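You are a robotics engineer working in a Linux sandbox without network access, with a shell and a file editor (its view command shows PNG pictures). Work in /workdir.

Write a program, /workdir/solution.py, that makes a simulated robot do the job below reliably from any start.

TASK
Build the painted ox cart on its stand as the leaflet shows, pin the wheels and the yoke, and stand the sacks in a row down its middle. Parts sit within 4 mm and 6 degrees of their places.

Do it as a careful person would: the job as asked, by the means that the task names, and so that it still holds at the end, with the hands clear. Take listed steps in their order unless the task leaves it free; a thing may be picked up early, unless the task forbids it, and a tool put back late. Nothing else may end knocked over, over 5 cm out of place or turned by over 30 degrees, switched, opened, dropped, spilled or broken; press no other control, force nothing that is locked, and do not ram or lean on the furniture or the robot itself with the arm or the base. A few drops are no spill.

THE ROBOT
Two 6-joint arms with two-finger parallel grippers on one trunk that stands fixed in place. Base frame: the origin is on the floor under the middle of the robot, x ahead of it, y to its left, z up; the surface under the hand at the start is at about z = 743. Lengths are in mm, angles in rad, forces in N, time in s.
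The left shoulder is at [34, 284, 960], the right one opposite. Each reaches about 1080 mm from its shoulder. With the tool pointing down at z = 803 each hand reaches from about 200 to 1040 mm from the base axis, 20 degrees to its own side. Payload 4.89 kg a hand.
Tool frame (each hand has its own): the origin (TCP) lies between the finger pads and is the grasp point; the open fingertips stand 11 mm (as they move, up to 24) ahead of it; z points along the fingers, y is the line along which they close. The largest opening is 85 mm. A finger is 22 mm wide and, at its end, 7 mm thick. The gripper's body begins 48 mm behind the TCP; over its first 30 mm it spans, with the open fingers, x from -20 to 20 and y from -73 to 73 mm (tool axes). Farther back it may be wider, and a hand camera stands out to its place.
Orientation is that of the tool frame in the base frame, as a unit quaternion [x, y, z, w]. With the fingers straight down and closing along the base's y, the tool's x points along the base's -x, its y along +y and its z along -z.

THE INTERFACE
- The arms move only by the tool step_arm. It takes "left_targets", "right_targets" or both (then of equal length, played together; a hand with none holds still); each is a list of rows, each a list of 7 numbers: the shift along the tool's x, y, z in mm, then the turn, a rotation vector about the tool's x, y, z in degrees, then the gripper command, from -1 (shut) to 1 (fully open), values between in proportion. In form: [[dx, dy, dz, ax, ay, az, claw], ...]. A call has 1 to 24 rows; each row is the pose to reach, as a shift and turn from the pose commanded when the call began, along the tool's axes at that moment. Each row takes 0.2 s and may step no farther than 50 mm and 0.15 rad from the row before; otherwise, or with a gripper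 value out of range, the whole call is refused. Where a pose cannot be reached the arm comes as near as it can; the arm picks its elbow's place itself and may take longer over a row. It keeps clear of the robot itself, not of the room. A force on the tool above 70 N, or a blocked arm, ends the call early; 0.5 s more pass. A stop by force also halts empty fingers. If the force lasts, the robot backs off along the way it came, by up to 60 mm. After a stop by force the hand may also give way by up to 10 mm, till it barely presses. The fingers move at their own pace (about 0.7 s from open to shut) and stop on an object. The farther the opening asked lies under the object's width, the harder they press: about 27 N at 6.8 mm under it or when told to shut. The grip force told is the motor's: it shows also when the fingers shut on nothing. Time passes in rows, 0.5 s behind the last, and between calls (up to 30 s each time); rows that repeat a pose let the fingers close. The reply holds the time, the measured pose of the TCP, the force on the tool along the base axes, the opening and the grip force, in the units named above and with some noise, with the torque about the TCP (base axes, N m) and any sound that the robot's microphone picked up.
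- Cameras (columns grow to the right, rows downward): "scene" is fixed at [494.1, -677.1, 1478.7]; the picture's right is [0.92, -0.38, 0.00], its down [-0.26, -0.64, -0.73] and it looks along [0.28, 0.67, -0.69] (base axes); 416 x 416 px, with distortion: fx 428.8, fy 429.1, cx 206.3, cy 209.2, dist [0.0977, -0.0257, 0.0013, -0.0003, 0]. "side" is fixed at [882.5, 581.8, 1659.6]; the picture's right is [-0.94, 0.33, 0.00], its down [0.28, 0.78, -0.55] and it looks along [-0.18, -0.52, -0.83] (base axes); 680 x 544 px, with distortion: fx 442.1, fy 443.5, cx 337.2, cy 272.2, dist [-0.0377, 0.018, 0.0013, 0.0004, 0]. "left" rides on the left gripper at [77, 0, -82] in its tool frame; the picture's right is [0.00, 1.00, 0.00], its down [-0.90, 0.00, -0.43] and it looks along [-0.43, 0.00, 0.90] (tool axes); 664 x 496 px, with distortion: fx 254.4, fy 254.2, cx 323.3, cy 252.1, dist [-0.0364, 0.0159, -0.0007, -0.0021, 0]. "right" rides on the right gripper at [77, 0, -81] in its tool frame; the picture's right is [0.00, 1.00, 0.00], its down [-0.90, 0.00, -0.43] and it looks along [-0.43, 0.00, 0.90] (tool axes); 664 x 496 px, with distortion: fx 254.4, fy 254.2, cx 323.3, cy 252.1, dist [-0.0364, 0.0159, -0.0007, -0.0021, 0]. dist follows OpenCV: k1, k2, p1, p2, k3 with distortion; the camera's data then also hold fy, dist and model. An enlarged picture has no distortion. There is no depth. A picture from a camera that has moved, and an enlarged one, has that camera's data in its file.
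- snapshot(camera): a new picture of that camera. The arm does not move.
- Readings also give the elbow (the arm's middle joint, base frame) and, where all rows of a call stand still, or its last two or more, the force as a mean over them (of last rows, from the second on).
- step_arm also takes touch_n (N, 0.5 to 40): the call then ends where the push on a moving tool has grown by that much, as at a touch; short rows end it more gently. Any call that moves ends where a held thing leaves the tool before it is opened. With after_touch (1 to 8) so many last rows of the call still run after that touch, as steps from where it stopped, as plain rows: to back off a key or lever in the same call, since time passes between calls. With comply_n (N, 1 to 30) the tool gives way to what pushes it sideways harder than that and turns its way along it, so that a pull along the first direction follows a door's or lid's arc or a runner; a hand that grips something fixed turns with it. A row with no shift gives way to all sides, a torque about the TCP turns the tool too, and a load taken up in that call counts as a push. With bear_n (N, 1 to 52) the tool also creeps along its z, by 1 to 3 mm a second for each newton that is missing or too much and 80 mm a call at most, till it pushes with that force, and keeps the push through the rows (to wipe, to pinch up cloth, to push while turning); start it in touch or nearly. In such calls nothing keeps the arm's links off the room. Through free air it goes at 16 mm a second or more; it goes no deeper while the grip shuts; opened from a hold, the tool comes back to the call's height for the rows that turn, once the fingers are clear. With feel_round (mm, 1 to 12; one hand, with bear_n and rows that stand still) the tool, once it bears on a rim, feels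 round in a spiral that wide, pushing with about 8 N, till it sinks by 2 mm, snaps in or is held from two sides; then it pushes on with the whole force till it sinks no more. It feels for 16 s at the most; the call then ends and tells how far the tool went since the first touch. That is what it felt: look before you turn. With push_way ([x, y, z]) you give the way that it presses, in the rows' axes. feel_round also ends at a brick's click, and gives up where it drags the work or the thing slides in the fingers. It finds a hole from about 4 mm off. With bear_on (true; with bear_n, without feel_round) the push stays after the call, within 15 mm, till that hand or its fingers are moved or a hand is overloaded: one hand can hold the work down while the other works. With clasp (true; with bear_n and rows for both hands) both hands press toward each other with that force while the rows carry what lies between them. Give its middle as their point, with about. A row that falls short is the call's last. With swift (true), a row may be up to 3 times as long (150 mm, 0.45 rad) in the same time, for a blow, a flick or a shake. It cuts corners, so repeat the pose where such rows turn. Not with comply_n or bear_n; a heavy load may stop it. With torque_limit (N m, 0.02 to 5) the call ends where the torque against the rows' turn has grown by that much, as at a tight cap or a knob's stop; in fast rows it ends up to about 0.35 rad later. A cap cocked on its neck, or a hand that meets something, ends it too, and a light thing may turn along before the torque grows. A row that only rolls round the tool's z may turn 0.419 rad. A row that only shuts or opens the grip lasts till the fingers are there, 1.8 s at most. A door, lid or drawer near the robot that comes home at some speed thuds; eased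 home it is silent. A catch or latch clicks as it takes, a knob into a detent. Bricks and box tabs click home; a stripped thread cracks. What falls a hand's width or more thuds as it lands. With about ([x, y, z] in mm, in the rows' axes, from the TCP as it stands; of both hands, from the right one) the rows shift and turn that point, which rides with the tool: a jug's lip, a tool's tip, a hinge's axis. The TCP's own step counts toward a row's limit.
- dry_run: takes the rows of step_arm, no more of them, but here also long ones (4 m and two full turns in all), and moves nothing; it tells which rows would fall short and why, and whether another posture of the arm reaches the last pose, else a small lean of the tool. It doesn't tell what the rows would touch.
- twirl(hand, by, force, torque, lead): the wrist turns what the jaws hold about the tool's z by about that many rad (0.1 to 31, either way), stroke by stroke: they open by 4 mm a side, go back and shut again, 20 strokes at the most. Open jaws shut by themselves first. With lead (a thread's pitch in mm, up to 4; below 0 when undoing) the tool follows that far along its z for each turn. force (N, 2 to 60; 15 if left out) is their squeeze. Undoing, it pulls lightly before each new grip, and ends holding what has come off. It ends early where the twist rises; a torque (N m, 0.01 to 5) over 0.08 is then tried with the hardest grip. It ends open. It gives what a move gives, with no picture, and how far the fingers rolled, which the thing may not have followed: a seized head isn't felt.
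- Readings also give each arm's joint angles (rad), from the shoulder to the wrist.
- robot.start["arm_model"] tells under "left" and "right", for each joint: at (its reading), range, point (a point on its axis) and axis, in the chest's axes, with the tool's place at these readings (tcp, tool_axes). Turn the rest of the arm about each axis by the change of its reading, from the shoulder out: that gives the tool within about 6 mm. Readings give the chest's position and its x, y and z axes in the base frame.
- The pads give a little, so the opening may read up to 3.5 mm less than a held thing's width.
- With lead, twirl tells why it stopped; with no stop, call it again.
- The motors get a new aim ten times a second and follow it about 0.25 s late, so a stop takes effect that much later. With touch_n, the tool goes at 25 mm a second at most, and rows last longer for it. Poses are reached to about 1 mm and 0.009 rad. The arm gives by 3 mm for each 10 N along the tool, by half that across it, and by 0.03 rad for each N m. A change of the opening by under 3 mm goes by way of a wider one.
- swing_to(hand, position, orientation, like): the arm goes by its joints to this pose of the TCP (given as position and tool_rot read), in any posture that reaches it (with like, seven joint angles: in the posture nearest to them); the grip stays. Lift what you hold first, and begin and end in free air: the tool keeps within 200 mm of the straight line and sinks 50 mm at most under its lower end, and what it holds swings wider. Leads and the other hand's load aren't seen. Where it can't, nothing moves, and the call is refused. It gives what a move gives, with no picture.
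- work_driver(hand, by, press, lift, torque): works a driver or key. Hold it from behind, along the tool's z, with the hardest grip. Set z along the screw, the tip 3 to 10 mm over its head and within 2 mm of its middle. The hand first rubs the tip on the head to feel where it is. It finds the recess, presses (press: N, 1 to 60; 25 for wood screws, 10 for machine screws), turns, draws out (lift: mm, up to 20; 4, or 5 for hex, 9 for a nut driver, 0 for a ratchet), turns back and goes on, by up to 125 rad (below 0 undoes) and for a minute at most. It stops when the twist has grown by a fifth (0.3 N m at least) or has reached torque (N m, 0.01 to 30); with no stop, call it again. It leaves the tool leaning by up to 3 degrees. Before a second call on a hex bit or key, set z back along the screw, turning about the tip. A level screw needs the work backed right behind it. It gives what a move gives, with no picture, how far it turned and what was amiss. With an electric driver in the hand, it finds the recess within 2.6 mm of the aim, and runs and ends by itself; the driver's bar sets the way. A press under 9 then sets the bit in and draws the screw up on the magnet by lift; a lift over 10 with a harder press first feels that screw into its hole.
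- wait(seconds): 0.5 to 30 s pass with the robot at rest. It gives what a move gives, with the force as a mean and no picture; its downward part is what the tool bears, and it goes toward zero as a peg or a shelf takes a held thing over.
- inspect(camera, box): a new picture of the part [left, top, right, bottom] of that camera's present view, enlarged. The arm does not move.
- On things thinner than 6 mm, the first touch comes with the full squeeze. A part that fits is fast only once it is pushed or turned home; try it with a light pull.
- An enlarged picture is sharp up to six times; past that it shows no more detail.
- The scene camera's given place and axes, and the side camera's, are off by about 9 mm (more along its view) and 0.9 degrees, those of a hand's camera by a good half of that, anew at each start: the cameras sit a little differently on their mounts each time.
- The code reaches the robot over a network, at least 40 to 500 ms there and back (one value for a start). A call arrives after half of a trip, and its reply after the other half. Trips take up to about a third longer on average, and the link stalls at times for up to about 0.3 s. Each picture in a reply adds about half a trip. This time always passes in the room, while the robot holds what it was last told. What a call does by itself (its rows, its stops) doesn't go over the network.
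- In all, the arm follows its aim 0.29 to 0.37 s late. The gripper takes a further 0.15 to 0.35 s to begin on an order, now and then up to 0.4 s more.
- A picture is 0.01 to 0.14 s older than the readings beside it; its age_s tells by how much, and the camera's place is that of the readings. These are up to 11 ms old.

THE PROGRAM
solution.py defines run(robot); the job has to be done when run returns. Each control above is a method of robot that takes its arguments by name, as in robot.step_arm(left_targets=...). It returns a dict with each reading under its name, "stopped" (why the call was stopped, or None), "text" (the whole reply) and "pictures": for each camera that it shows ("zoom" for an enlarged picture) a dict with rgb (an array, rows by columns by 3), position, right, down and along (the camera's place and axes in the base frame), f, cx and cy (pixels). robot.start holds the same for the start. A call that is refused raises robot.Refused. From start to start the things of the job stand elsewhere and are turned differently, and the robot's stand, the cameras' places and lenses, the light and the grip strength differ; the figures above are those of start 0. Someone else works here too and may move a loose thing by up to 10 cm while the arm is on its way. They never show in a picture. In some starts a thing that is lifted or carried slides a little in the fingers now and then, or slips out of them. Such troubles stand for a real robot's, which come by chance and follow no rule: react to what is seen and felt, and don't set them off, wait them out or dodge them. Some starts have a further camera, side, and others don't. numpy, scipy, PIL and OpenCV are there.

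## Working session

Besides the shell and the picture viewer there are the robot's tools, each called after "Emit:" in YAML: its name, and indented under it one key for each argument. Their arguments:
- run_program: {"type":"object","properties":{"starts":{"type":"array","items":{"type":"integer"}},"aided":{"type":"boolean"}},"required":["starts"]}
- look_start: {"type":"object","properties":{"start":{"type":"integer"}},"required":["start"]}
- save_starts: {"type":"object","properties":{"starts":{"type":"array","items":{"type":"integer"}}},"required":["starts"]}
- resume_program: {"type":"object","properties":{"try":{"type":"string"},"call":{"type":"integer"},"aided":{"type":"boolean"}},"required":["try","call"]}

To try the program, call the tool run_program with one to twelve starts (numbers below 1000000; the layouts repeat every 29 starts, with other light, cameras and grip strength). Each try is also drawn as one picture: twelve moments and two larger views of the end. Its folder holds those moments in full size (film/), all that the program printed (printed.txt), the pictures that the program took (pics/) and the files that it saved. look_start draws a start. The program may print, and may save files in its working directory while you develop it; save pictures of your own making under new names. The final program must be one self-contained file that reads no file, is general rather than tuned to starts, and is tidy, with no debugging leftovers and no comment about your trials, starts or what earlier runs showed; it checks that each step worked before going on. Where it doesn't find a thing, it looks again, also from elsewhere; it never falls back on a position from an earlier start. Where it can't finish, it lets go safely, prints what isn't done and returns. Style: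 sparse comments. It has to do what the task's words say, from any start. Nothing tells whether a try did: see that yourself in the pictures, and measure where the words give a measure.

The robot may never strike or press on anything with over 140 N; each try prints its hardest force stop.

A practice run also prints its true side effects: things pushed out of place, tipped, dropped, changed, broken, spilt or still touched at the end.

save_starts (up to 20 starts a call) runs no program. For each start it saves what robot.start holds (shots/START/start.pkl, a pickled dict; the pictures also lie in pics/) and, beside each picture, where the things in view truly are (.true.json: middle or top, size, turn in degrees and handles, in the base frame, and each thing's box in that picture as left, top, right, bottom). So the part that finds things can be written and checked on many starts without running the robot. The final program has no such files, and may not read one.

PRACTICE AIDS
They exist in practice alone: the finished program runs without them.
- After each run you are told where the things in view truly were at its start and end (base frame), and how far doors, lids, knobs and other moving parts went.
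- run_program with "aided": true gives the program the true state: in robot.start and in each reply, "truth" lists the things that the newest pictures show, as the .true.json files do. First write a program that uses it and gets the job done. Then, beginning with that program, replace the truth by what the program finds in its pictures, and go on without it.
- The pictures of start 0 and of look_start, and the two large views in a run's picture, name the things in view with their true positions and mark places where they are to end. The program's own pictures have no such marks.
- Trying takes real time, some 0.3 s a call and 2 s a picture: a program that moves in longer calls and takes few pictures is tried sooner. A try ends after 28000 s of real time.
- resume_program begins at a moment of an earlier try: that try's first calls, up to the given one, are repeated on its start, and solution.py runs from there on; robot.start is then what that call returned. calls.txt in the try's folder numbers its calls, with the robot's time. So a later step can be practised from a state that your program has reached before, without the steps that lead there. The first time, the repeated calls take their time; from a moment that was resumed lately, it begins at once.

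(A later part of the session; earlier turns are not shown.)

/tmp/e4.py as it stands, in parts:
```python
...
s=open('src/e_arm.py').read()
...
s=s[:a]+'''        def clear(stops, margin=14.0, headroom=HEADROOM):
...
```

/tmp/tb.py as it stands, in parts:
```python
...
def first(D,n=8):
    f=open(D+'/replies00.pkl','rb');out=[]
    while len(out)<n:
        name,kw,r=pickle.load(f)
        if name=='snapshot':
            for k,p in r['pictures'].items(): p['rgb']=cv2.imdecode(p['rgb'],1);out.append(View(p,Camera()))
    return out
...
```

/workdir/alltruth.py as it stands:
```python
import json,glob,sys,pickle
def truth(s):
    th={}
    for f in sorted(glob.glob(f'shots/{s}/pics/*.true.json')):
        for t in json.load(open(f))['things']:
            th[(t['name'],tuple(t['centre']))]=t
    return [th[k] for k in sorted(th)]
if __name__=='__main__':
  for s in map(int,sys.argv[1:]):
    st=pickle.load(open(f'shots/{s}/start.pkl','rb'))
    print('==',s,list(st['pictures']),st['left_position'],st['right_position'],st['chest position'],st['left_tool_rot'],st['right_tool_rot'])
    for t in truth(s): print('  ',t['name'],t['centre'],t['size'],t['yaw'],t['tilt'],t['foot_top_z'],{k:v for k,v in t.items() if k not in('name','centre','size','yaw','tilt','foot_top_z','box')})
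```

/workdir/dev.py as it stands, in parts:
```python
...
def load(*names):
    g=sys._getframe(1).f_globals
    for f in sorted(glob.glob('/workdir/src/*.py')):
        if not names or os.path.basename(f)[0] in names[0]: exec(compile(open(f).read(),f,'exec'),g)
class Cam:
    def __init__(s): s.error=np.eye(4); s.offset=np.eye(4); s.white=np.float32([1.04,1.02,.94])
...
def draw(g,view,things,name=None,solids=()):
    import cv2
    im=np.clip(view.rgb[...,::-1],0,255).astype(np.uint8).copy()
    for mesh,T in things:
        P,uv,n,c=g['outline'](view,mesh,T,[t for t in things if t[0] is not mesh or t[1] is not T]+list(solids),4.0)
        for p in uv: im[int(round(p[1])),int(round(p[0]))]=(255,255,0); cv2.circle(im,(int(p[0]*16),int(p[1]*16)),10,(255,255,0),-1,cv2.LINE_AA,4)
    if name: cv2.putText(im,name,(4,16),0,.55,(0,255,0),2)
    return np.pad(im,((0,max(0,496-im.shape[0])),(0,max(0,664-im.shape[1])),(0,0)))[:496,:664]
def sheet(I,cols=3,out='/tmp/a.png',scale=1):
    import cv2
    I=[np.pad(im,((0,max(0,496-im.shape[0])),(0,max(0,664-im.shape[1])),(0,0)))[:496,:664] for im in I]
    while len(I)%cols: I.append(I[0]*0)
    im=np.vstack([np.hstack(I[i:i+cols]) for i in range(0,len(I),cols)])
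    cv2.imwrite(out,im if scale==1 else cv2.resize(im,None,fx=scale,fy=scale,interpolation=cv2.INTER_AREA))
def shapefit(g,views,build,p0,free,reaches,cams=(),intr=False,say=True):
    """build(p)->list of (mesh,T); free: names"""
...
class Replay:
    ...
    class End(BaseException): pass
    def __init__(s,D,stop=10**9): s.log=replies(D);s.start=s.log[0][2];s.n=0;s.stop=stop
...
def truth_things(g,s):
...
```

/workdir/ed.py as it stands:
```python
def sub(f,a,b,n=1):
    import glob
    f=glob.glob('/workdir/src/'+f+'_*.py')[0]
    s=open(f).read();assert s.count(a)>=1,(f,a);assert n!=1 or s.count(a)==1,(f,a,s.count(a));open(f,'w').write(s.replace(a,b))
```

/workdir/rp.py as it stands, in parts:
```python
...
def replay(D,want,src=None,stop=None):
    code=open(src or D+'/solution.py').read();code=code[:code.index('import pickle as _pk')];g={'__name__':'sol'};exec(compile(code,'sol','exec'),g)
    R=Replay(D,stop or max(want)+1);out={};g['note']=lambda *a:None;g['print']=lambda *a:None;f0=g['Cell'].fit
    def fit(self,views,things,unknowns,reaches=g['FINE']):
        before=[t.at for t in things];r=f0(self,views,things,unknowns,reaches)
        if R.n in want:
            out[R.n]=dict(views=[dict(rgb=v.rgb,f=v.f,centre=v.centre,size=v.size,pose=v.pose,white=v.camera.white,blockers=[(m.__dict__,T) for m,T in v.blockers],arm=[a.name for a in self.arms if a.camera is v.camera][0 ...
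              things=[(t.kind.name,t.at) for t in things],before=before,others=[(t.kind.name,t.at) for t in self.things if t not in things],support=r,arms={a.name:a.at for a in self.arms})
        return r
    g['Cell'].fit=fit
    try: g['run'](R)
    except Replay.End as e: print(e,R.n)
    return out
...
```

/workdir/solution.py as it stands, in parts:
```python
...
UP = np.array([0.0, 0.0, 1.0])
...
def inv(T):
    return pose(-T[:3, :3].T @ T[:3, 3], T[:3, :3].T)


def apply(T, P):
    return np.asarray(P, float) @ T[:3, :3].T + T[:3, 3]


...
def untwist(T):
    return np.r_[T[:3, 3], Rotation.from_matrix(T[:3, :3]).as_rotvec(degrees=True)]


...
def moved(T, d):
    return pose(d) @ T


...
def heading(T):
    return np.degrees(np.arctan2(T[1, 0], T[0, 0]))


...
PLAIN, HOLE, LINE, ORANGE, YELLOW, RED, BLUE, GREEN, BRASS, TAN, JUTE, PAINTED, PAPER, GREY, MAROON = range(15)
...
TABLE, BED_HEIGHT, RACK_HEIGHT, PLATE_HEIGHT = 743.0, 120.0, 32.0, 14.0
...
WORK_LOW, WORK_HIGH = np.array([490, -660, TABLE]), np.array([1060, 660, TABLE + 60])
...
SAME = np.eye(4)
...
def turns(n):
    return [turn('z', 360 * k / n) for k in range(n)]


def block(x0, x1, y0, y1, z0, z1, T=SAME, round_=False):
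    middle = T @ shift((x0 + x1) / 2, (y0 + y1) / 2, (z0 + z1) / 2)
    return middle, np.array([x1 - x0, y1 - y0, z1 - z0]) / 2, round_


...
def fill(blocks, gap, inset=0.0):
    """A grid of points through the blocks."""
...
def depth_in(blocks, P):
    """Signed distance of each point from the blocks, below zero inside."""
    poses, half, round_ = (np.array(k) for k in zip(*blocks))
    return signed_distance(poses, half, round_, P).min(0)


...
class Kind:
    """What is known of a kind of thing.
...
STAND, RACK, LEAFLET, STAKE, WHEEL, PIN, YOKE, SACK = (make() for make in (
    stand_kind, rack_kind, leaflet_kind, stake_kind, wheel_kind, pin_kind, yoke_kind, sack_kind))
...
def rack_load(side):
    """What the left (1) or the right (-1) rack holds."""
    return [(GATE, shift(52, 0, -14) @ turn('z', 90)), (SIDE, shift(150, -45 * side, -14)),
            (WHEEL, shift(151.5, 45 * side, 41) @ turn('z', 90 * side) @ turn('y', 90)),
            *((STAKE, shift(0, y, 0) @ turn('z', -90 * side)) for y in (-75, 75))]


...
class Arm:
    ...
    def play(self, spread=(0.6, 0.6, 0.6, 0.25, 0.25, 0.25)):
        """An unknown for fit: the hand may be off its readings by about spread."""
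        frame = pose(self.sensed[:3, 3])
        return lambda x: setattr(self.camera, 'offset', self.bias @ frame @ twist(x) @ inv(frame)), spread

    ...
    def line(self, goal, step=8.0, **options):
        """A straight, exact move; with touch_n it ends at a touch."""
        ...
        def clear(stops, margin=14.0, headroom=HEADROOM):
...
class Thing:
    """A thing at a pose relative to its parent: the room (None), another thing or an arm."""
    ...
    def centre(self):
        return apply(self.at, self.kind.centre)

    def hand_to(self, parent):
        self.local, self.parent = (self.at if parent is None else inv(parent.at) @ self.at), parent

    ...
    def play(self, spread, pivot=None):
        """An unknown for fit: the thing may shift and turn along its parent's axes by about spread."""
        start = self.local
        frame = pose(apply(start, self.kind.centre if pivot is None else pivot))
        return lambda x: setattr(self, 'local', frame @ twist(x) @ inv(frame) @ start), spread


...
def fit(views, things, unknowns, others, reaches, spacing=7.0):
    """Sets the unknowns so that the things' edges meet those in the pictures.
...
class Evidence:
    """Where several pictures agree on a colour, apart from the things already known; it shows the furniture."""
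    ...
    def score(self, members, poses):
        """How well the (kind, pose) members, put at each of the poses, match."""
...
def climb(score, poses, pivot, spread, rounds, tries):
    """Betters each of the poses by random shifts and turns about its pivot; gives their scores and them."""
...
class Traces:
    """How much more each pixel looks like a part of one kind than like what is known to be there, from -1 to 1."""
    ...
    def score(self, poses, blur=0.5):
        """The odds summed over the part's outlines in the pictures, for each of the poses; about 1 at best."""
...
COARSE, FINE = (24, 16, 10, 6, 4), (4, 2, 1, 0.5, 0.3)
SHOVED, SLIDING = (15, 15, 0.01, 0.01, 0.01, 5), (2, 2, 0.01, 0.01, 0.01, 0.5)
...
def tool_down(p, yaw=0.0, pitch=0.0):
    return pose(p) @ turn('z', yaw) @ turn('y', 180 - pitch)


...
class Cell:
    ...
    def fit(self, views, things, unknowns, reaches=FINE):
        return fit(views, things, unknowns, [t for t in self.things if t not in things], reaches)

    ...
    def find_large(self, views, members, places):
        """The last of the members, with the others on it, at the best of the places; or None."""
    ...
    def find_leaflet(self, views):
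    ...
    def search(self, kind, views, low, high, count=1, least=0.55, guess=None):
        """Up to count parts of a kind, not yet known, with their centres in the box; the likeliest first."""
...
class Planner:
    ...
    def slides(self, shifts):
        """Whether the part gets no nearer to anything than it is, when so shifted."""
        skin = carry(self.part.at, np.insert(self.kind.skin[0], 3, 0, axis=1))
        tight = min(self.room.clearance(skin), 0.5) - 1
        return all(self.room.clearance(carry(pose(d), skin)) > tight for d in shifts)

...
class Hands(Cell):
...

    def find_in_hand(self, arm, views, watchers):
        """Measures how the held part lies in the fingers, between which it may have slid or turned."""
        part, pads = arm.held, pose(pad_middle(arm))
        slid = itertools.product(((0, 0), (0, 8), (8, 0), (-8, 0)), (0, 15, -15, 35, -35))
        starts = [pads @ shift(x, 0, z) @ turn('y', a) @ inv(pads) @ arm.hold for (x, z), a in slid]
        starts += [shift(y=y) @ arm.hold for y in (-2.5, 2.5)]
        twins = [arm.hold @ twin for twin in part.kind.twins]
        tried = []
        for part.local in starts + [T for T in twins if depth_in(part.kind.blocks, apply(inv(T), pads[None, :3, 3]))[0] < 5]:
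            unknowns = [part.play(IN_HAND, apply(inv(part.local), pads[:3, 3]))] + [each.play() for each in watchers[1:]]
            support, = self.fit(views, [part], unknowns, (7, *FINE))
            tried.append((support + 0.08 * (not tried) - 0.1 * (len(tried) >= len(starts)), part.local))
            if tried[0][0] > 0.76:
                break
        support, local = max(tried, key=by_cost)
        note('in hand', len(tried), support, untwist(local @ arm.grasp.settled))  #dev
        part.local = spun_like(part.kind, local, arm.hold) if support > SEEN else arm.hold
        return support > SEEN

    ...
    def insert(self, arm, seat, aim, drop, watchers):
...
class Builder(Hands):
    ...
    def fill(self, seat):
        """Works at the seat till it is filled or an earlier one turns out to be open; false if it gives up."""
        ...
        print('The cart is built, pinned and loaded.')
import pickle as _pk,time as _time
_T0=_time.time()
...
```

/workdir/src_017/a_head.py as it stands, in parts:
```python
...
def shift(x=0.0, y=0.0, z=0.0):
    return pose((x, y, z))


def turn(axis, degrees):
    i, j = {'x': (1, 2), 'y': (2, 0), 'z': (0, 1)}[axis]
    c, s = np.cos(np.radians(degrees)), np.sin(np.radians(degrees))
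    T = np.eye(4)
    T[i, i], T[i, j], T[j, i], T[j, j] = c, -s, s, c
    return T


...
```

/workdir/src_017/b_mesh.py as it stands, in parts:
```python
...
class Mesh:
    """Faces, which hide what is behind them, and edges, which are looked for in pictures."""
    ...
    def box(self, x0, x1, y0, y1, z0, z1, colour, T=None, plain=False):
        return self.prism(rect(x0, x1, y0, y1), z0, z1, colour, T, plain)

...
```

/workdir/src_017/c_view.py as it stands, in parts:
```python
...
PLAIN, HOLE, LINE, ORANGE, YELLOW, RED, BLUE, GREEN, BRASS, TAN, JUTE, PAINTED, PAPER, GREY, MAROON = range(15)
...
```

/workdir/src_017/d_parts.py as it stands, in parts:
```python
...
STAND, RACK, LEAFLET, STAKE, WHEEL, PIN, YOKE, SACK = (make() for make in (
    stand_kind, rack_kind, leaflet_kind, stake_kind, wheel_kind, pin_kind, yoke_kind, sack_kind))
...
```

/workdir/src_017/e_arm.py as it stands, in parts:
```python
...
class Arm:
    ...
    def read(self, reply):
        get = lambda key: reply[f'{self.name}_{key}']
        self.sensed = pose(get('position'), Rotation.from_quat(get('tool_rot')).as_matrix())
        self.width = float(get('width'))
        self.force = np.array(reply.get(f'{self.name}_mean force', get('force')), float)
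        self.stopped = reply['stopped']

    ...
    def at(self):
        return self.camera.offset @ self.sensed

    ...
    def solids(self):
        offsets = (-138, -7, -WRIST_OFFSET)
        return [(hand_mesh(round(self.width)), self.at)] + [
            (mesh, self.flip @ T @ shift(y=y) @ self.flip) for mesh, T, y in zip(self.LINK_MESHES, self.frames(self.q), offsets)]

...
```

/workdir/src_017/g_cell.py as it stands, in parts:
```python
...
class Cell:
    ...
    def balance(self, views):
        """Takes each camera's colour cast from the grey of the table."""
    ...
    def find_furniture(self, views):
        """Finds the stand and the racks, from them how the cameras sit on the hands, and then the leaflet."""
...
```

```bash
cd /workdir && grep -n "WORK_LOW\|WORK_HIGH\|TABLE_BLOCK" src/*.py mock*.py phys.py | cut -c1-190; cat > sv.py <<'EOF'
"""sv.py RUNDIRS: survey views of runs (first sweep) -> (builder, views)"""
from dev import *; import cv2
def first_sweep(g,D):
    f=open(D+'/replies00.pkl','rb');start=pickle.load(f)[2]
    class R: pass
    R.start=start;B=g['Builder'](R);V=[]
    while len(V)<8:
        name,kw,r=pickle.load(f)
        if name=='step_arm':
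            for a in B.arms: a.read(r)
        elif name=='snapshot':
            p=r['pictures'][kw['camera']];p['rgb']=cv2.imdecode(p['rgb'],1);v=g['View'](p,B.arms[kw['camera']=='right'].camera);v.blockers=[s for a in B.arms for s in a.solids()];V.append(v)
        else: break
    B.balance(V);return B,V
EOF
cat > /tmp/tb2.py <<'EOF'
from sv import *; load(); note=lambda *a:None
for D,y in (('017_start41',-95),('017_start22',100),('017_start25',-40),('017_start49',0)):
    B,V=first_sweep(globals(),'runs/'+D);B.find_furniture(V)
    for v in V: v.blockers+=[(t.kind.mesh,t.at) for t in B.things]
    build=lambda p:[(Mesh().box(p['x0'],p['x1'],p['y0'],p['y1'],-p['h'],0,PLAIN),shift(z=743)@turn('z',p['a']))]
    p=shapefit(globals(),V,build,dict(x0=535,x1=1235,y0=y-625,y1=y+625,a=0,h=30),['x0','x1','y0','y1','a','h'],(20,12,8,5,3))
    print(D,p['x1']-p['x0'],p['y1']-p['y0'],(p['y1']+p['y0'])/2,[t.at[:2,3] for t in B.things if t.kind is LEAFLET])
sheet([draw(globals(),v,build(p)) for v in V[:6]],3,scale=.75)
EOF
./py /tmp/tb2.py
```

```text
src/d_parts.py:7:WORK_LOW, WORK_HIGH = np.array([490, -660, TABLE]), np.array([1060, 660, TABLE + 60])
src/d_parts.py:22:TABLE_BLOCK = block(480, 1300, -1500, 1500, TABLE - 60, TABLE)
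src/f_seek.py:210:            index[(index < 0) & np.any((floor < WORK_LOW + (20, 20, -1)) | (floor > WORK_HIGH + (100, -20, 0)), -1)] = -2
src/f_seek.py:254:        solid = [b for b in solid if b is TABLE_BLOCK or depth_in([b], seed[None])[0] < 1.6 * kind.radius]
src/g_cell.py:43:        return [TABLE_BLOCK, *(b for t in fixed for b in t.blocks())]
src/g_cell.py:214:            low, high = (WORK_LOW[0], y0, TABLE + height - 20), (WORK_HIGH[0], y1, TABLE + height + 20)
src/g_cell.py:295:                    self.things += self.search(kind, views, WORK_LOW, WORK_HIGH, missing)
src/h_plan.py:285:            if (skin + way)[:, 0].min() > WORK_LOW[0] + 20 and self.slides(np.linspace(0, way, far // 8 + 1)[1:]):
src/j_run.py:21:        low, high = np.maximum(centre - reach, WORK_LOW), np.minimum(centre + reach, WORK_HIGH)
src/j_run.py:86:        centre, views, checked = np.clip(centre, WORK_LOW, WORK_HIGH), [], []
src/j_run.py:90:            low, high = np.maximum(WORK_LOW - (60, 0, 0), centre - margin), np.minimum(WORK_HIGH + (100, 0, 160), centre + margin)
left [-0.27  0.1   1.73  2.    1.52 -0.27] [ 550.02  430.   1126.89]
right [-0.27  0.1   1.73  2.    1.52 -0.27] [ 550.02 -430.   1126.89]
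left [0.27 0.27 1.48 1.91 1.62 0.27] [ 550.02  130.   1146.89]
right [0.27 0.27 1.48 1.91 1.62 0.27] [ 550.02 -130.   1146.89]
left [-0.02  0.68  0.89  1.57  1.57 -1.59] [ 820.   377.  1131.5]
right [-0.02  0.68  0.89  1.57  1.57 -1.59] [ 820.  -377.  1131.5]
left [ 0.2   0.66  0.91  1.64  1.63 -2.42] [ 850.28  184.8  1147.9 ]
right [ 0.2   0.66  0.91  1.64  1.63 -2.42] [ 850.28 -184.8  1147.9 ]
left [ 0.2   0.76  0.72  1.48  1.57 -1.37] [ 800.   207.  1141.5]
right [ 0.2   0.76  0.72  1.48  1.57 -1.37] [ 800.  -207.  1141.5]
stand 60 60 6 630 376
rack 60 60 0 0 12
stake 60 60 124 7 64
gate 60 60 89 84 64
side 60 60 89 112 64
wheel 60 60 19 226 280
pin 60 60 123 6 232
yoke 60 60 94 58 132
sack 60 60 19 20 284
208Traceback (most recent call last):
  File "/tmp/tb2.py", line 3, in <module>
    B,V=first_sweep(globals(),'runs/'+D);B.find_furniture(V)
        ^^^^^^^^^^^
NameError: name 'first_sweep' is not defined
```

```bash
cd /workdir && mv sv.py surveys.py && sed -i 's/from sv import/from surveys import/' /tmp/tb2.py && ./py /tmp/tb2.py
```

```text
median |res| px 0.31 [0.41, 0.21, 0.13, 0.32, 0.37, 0.16, 0.33, 0.34]
{'x0': 530.91, 'x1': 1232.41, 'y0': -722.18, 'y1': 537.3, 'a': 0.07, 'h': 13.52} []
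017_start41 701.5022554391202 1259.4826794665505 -92.44009872440984 [array([1004.53,  -80.03])]
median |res| px 0.33 [0.42, 0.22, 0.21, 0.41, 0.51, 0.32, 0.22, 0.4]
{'x0': 530.86, 'x1': 1228.61, 'y0': -520.21, 'y1': 737.57, 'a': -0.02, 'h': 29.96} []
017_start22 697.7501509710625 1257.7802347760698 108.68406700962856 [array([979.85,  97.61])]
median |res| px 0.25 [0.32, 0.29, 0.16, 0.23, 0.19, 0.21, 0.23, 0.35]
{'x0': 529.36, 'x1': 1227.97, 'y0': -670.04, 'y1': 588.76, 'a': 0.02, 'h': 29.47} []
017_start25 698.6156509256995 1258.8025102539318 -40.63787765811213 [array([965.33, -96.9 ])]
median |res| px 0.37 [0.36, 0.18, 0.33, 0.45, 0.35, 0.3, 0.68, 0.34]
{'x0': 530.69, 'x1': 1233.46, 'y0': -621.47, 'y1': 638.76, 'a': 0.01, 'h': 139.53} []
017_start49 702.77014774763 1260.236616199716 8.644174037589607 [array([1015.19,  -44.01])]
```

View /tmp/a.png

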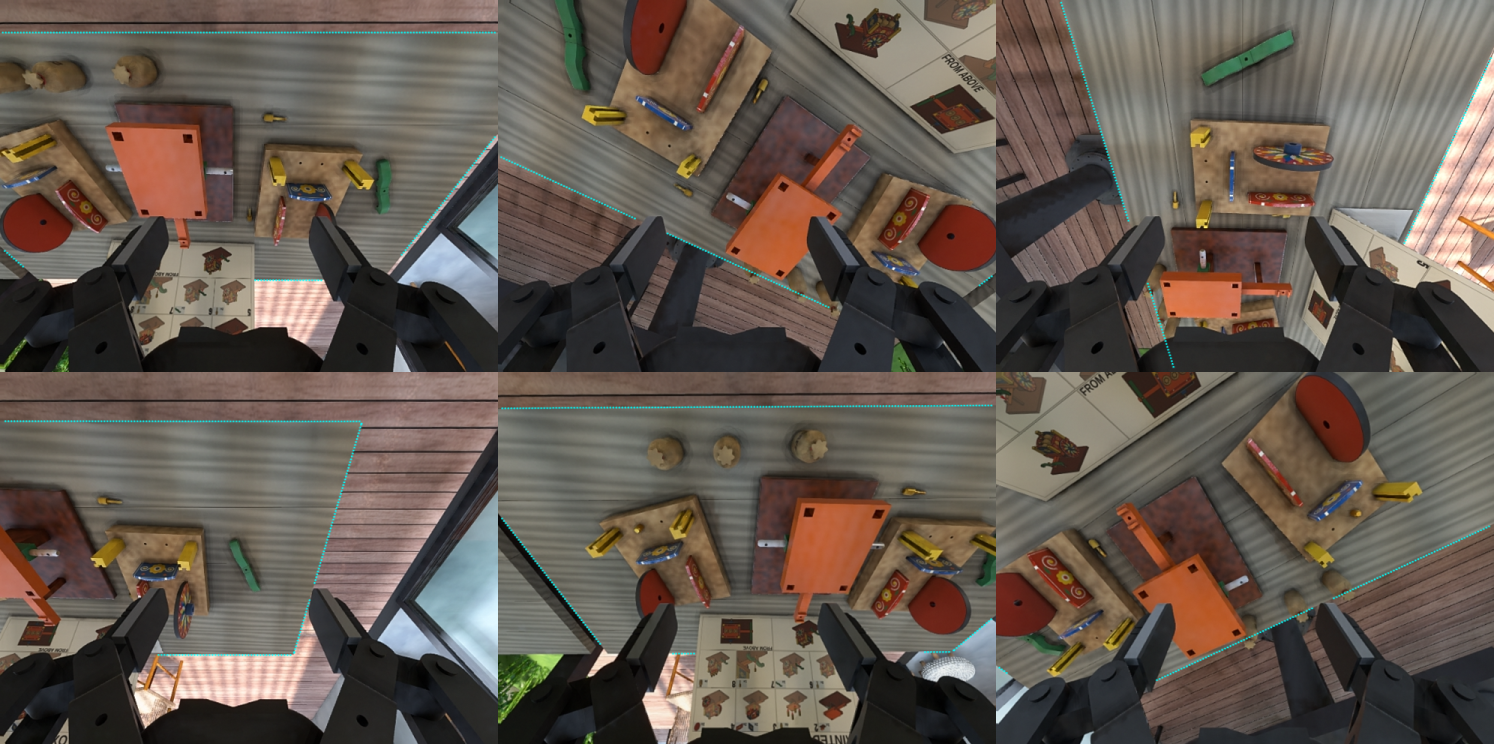

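```bash
cd /workdir && cat > states.py <<'EOF'
"""states.py RUNDIRS: replay, dump the state at each gauge -> RUN/states.pkl ; restore(g,R,state) rebuilds a Builder"""
from dev import *; import cv2
def dump(B,n,arm,seat,watchers,reaches):
    ref=lambda p:None if p is None else ('a',B.arms.index(p)) if p in B.arms else ('t',B.things.index(p))
    return dict(n=n,things=[(t.kind.name,t.local,ref(t.parent)) for t in B.things],seats=[(s.kind.name,s.local) for s in B.seats],seat=B.seats.index(seat),arm=B.arms.index(arm),watchers=[B.arms.index(a) for a in watchers],reaches=reaches,
      arms=[dict(sensed=a.sensed,width=a.width,opening=a.opening,bias=a.bias,hold=a.hold,held=ref(a.held),cam=dict(a.camera.__dict__),grasp=a.grasp and dict(a.grasp.__dict__)) for a in B.arms])
def restore(g,L,S):
    class R:
        start=L[0][2];n=S['n']
        def inspect(s,**kw):
            s.n+=1;r=dict(L[s.n][2]);r['pictures']={k:dict(p,rgb=cv2.imdecode(p['rgb'],1)) for k,p in r['pictures'].items()};return r
    st=dict(R.start);st['pictures']={k:dict(p,rgb=np.zeros((496,664,3))) for k,p in st['pictures'].items()};R.start=st
    B=g['Builder'](R());K={k.name:k for k in g.values() if isinstance(k,g['Kind'])};B.unseen=[]
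    B.things=[g['Thing'](K[n],T) for n,T,_ in S['things']];get=lambda r:r and (B.arms if r[0]=='a' else B.things)[r[1]]
    for t,(_,_,r) in zip(B.things,S['things']): t.parent=get(r)
    B.stand=B.things[0];B.seats=[g['Thing'](K[n],T,B.stand) for n,T in S['seats']]
    for a,d in zip(B.arms,S['arms']):
        a.sensed,a.width,a.opening,a.bias,a.hold,a.held=d['sensed'],d['width'],d['opening'],d['bias'],d['hold'],get(d['held']);a.camera.__dict__.update(d['cam'])
        if d['grasp']: a.grasp=g['Grasp'].__new__(g['Grasp']);a.grasp.__dict__.update(d['grasp'])
    return B,B.arms[S['arm']],B.seats[S['seat']],[B.arms[k] for k in S['watchers']]
if __name__=='__main__':
  for D in sys.argv[1:]:
    code=open(D+'/solution.py').read();code=code[:code.index('import pickle as _pk')];g={'__name__':'sol'};exec(compile(code,'sol','exec'),g)
    R=Replay(D);out=[];g['note']=g['print']=lambda *a:None;g0=g['Hands'].gauge
    def gauge(self,arm,seat,watchers,reaches=g['FINE']):
        if seat.kind.name=='sack': raise Replay.End('sacks')
        out.append(dump(self,R.n,arm,seat,watchers,reaches));return g0(self,arm,seat,watchers,reaches)
    g['Hands'].gauge=gauge;t0=time.time()
    try: g['run'](R)
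    except Replay.End as e: print(D,e,R.n,len(out),int(time.time()-t0),flush=True)
    pickle.dump(out,open(D+'/states.pkl','wb'));del R
EOF
nohup nice ./py states.py $(for s in 26 28 50 22 23 24 25 30 49 37; do echo runs/017_start$s; done) > /tmp/states.txt 2>&1 &
cat > /tmp/e3.py <<'EOF'
import sys; sys.path.insert(0,'/workdir')
from ed import sub
sub('d','''WORK_LOW, WORK_HIGH = np.array([490, -660, TABLE]), np.array([1060, 660, TABLE + 60])
''','''NEAR, FAR, WIDE = 490.0, 1100.0, 760.0
''')
sub('d','''def leaflet_kind():
    lean = turn('y', 28.7)
    blocks = [block(0, 4, -210, 210, 0, 320, lean), block(20, 190, -210, 210, 0, 30)]
    kind = Kind('leaflet', PAPER, Mesh().box(0, 2, -210, 210, 0, 320, PAPER, lean), blocks, [SAME], blocks[:1],
''','''def table_kind():
    return Kind('table', GREY, Mesh().box(0, 700, -630, 630, -30, 0, PLAIN), [block(0, 700, -630, 630, -30, 0)], [SAME])


def leaflet_kind():
    lean = turn('y', 28.7)
    sheet, prop = (block(0, thick, -210, 210, 0, 320, lean) for thick in (4, 170))
    kind = Kind('leaflet', PAPER, Mesh().box(0, 2, -210, 210, 0, 320, PAPER, lean), [prop], [SAME], [sheet],
''')
sub('d','''STAND, RACK, LEAFLET, STAKE, WHEEL, PIN, YOKE, SACK = (make() for make in (
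    stand_kind, rack_kind, leaflet_kind,''','''TABLETOP, STAND, RACK, LEAFLET, STAKE, WHEEL, PIN, YOKE, SACK = (make() for make in (
    table_kind, stand_kind, rack_kind, leaflet_kind,''')
sub('f','''    def __init__(self, views, known, kind):''','''    def __init__(self, views, known, kind, low, high):''')
sub('f','''np.any((floor < WORK_LOW + (20, 20, -1)) | (floor > WORK_HIGH + (100, -20, 0)), -1)''','''np.any((floor < low + (8, 8, -1)) | (floor > high - (0, 8, 0)), -1)''')
sub('f','''        """Likely poses (score, pose) of members that stand''','''        """The likeliest poses of members that stand''')
sub('f','''        return sorted(places, key=by_gain)
''','''        return [T for _, T in sorted(places, key=by_gain)[:5]]
''')
sub('f','''        """Likely poses (score, pose) of members that were at T''','''        """Likely poses of members that were at T''')
sub('f','''        return sorted(zip(*climb(lambda poses: self.score(members, poses), best, pivot, (8, 8, 0, 0, 0, 5), 6, 40)), key=by_gain)
''','''        return climb(lambda poses: self.score(members, poses), best, pivot, (8, 8, 0, 0, 0, 5), 6, 40)[1]
''')
sub('g','''        self.things, self.stand, self.seats = [], None, []
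''','''        self.things, self.stand, self.leaflet, self.seats = [], None, None, []
        self.low, self.high = np.array([NEAR, -WIDE, TABLE]), np.array([FAR, WIDE, TABLE + 60])
''')
sub('g','''        home = tool_down((690, 520 * arm.side, 1020) if arm.held else (520, 500 * arm.side, 1060), 0, 10)
''','''        over_table = (690, np.clip(520 * arm.side, self.low[1] + 130, self.high[1] - 130), 1020)
        home = tool_down(over_table if arm.held else (520, 500 * arm.side, 1060), 0, 10)
''')
sub('g','for _, T in places[:5]:','for T in places:')
sub('g','''        support, leaflet = max(tried, key=by_cost)
        return [leaflet] if support > 0.4 else []
''','''        support, self.leaflet = max(tried, key=by_cost)
        self.things.append(self.leaflet)
        return support > 0.4

    def find_table(self, views):
        """Narrows the room in which parts may lie to the table's top."""
        tables = [Thing(TABLETOP, shift(NEAR + 40, y, TABLE)) for y in range(-160, 161, 40)]
        tried = [(self.fit(views, [table], [table.play(SHOVED)], COARSE)[0], table) for table in tables]
        support, table = max(tried, key=by_cost)
        note('table', sorted(t[0] for t in tried), table.at[:2, 3], heading(table.at))  #dev
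        corners = apply(table.at, TABLETOP.corners)
        self.low[:2], self.high[1] = corners[:, :2].min(0), corners[:, 1].max()
        return support > 0.5
''')
sub('g','''and then the leaflet."""''','''and then the leaflet and the table."""''')
sub('g','''        for members, y0, y1, height in (([(STAND, SAME)], -400, 400, 110), (rack_load(1) + [(RACK, SAME)], 0, 660, 55),
                                        (rack_load(-1) + [(RACK, SAME)], -660, 0, 55)):
            low, high = (WORK_LOW[0], y0, TABLE + height - 20), (WORK_HIGH[0], y1, TABLE + height + 20)
            group = self.find_large(views, members, Evidence(views, self.things).places(members, low, high))
''','''        for members, y0, y1, height, ways in (([(STAND, SAME)], -400, 400, 110, 2), (rack_load(1) + [(RACK, SAME)], 0, WIDE, 55, 1),
                                              (rack_load(-1) + [(RACK, SAME)], -WIDE, 0, 55, 1)):
            places = Evidence(views, self.things).places(members, (NEAR, y0, TABLE + height - 20), (FAR, y1, TABLE + height + 20))
            group = self.find_large(views, members, [T @ spin for T in places for spin in turns(ways)])
''')
sub('g','''if t.parent is None) > 0.55
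        self.things += self.find_leaflet(views)
        return sure and self.things[-1].kind is LEAFLET
''','''if t.parent is None) > 0.63
        return sure and self.find_leaflet(views) and self.find_table(views)
''')
sub('g','''        gap = depth_in(self.blocks(), apply(part.at, kind.mesh.edges[:, 0])).min()
''','''        if depth_in(self.leaflet.blocks(), part.centre[None])[0] < 2:
            return 0.0, part
        gap = depth_in(self.blocks(without=[self.leaflet]), apply(part.at, kind.mesh.edges[:, 0])).min()
''')
sub('g','''        """Fits a part from the pose T on; gives how good the match is, and the part."""''','''        """Fits a part from the pose T on; gives how good the match is, and the part. The leaflet's pictures don't count."""''')
sub('g','Traces(views, self.things, kind), self.blocks(), []','Traces(views, self.things, kind, self.low, self.high), self.blocks(), []')
sub('g','self.search(kind, views, WORK_LOW, WORK_HIGH, missing)','self.search(kind, views, self.low - (10, 10, 0), self.high + (0, 10, 0), missing)')
sub('h','''        """Points on the table with room for the part, the roomiest first."""
        things = [t for t in self.cell.things if t is not self.part]
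        edge = max(t.at[0, 3] for t in things if t.kind is LEAFLET)
        P = fill([block(edge - 420, edge - 160, -560, 560, TABLE, TABLE)], 20)
        free = depth_in([b for t in things for b in t.blocks()], P + 14 * UP) - self.kind.radius
        rank = np.where(free > 6, np.minimum(free, 70) - 0.08 * np.abs(P[:, 1]) - 0.4 * np.maximum(650 - P[:, 0], 0), -np.inf)
''','''        """Points on the table with room for the part, the roomiest first."""
        low, high = self.cell.low, self.cell.high
        P = fill([block(low[0] + 60, self.cell.leaflet.at[0, 3] - 160, low[1] + 100, high[1] - 100, TABLE, TABLE)], 20)
        free = depth_in([b for t in self.cell.things if t is not self.part for b in t.blocks()], P + 14 * UP) - self.kind.radius
        edge = np.min([P[:, 0] - low[0], P[:, 1] - low[1], high[1] - P[:, 1]], 0)
        rank = np.where(free > 6, np.minimum(free, 70) - 0.08 * np.abs(P[:, 1]) + 0.4 * np.minimum(edge, 140), -np.inf)
''')
sub('h','''            if (skin + way)[:, 0].min() > WORK_LOW[0] + 20 and self.slides(''','''            on_table = np.all((end > self.cell.low + 60)[:2] & (end < self.cell.high - 60)[:2])
            if on_table and self.slides(''')
sub('j','''np.maximum(centre - reach, WORK_LOW), np.minimum(centre + reach, WORK_HIGH)''','''np.maximum(centre - reach, self.low), np.minimum(centre + reach, self.high)''')
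sub('j','np.clip(centre, WORK_LOW, WORK_HIGH)','np.clip(centre, self.low, self.high)')
sub('j','np.maximum(WORK_LOW - (60, 0, 0), centre - margin), np.minimum(WORK_HIGH + (100, 0, 160), centre + margin)','np.maximum(self.low - (20, 20, 0), centre - margin), np.minimum(self.high + (60, 20, 160), centre + margin)')
sub('j',"'the stand, the racks or the leaflet are not found'","'the stand, the racks, the leaflet or the table are not found'")
sub('i','''            if not arm.line(above, 5, touch_n=4):
                arm.line(moved(touch, -6 * UP), 1.5, touch_n=2)
                start = arm.at
                arm.line(moved(start, way), 4, bear_n=4, push_way=[float(k) for k in -start[2, :3]])
                note('drag', way, (arm.at - start)[:3, 3], arm.force)  #dev
                part.hand_to(None)
                part.local = moved(part.local, way)
''','''            if not arm.line(above, 5, touch_n=4) and arm.line(moved(touch, -6 * UP), 1.5, touch_n=2):
                start = arm.at
                for d in np.linspace(0, way, int(np.linalg.norm(way) / 25) + 2)[1:]:
                    if (start - arm.at)[2, 3] < 5:
                        arm.line(moved(start, d + (arm.at - start)[2, 3] * UP), 4, bear_n=4, push_way=[float(k) for k in -start[2, :3]])
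                note('drag', way, (arm.at - start)[:3, 3], arm.force)  #dev
                part.hand_to(None)
                part.local = moved(part.local, (arm.at - start)[:3, 3] * (1, 1, 0))
''')
EOF
python3 /tmp/e3.py && grep -n "WORK_" src/*.py; cat > /tmp/sv2.py <<'EOF'
from surveys import *; load()
from alltruth import truth
N=[]
def note(*a):
    if a[0] in('large','table','furniture','leaflet'): N.append(a)
for D in sys.argv[1:]:
    N.clear();t0=time.time();B,V=first_sweep(globals(),D);ok=B.find_furniture(V);s=int(D.split('start')[1])%29;T=truth_things(globals(),s)[0].at
    d={a[0]:a for a in N[::-1]};print(D[5:],ok,'off',untwist(inv(T)@B.stand.at)[[0,1,5]].round(1),'large',np.round(d['large'][1][-3:],2),'furn',np.round(np.array(d['furniture'][1])[[0,1,7]],2),'table',(np.round(d['table'][1][::-1][:5],2),d['table'][2].round()) if 'table' in d else None,'leaf',round(max(k[0] for k in d['leaflet'][1]),2) if 'leaflet' in d else None,int(time.time()-t0),flush=True)
EOF
timeout 560 ./py /tmp/sv2.py runs/017_start56 runs/017_start41 runs/017_start22 runs/017_start28 runs/017_start50 runs/017_start49 runs/017_start26 runs/017_start30
```

```text
017_start56 True off [ 0.6 -1.2  0.4] large [0.69 0.91 0.91] furn [0.82 0.87 0.86] table (array([0.9 , 0.9 , 0.8 , 0.78, 0.73]), array([531.,   9.])) leaf 0.87 17
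017_start41 True off [-0.3  1.3  0.4] large [0.76 0.95 0.95] furn [0.88 0.84 0.85] table (array([0.88, 0.78, 0.77, 0.75, 0.71]), array([531., -92.])) leaf 0.78 16
017_start22 True off [ 0.5 -0.6  0.3] large [0.68 0.91 0.91] furn [0.8  0.83 0.78] table (array([0.85, 0.8 , 0.74, 0.73, 0.72]), array([531., 109.])) leaf 0.9 16
017_start28 True off [2.1 1.1 0.2] large [0.63 0.87 0.87] furn [0.74 0.81 0.76] table (array([0.84, 0.72, 0.71, 0.69, 0.68]), array([532., -40.])) leaf 0.8 17
017_start50 True off [0.1 1.3 0.1] large [0.66 0.91 0.91] furn [0.83 0.79 0.85] table (array([0.92, 0.92, 0.8 , 0.8 , 0.77]), array([531.,  11.])) leaf 0.82 15
017_start49 True off [-0.4  0.9  0.1] large [0.7  0.95 0.95] furn [0.84 0.84 0.81] table (array([0.86, 0.86, 0.77, 0.76, 0.72]), array([531.,   9.])) leaf 0.82 15
017_start26 True off [-0.7  0.8  0.1] large [0.93 0.93 0.93] furn [0.85 0.86 0.86] table (array([0.89, 0.84, 0.77, 0.75, 0.74]), array([529., 111.])) leaf 0.87 14
017_start30 True off [ 1.4  0.1 -0. ] large [0.93 0.93 0.93] furn [0.84 0.81 0.79] table (array([0.87, 0.87, 0.78, 0.7 , 0.69]), array([531.,  10.])) leaf 0.85 15
```

```bash
cd /workdir; ls; wc -l src/*; cat build.sh; cat /tmp/states.txt | tail -20; ps aux | grep -c python
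```

```text
__pycache__
alltruth.py
base.py
build.sh
calls.py
colours.pkl
dev.py
devlog.py
drops.py
ed.py
ev.py
fits_side.pkl
kin.py
mock.py
mockp.py
mont.py
phys.py
pics
pp.py
py
rp.py
runs
sd.py
search_index.pkl
shots
sl.py
solution.py
src
src_013
src_014
src_015a
src_015b
src_016
src_017
st.py
start0
states.py
summ.py
surveys.py
wheels.py
xp.py
    86 src/a_head.py
    95 src/b_mesh.py
   181 src/c_view.py
   352 src/d_parts.py
   326 src/e_arm.py
   281 src/f_seek.py
   313 src/g_cell.py
   301 src/h_plan.py
   371 src/i_build.py
   331 src/j_run.py
  2637 total
#!/bin/bash
# build.sh dev [extra.py] | final
cd /workdir
if [ "$1" = final ]; then cat src/*.py | grep -v '#dev$' > solution.py; else cat src/*.py $2 devlog.py > solution.py; fi
python3 -m py_compile solution.py && wc -l solution.py
runs/017_start26 sacks 546 34 137
3
```

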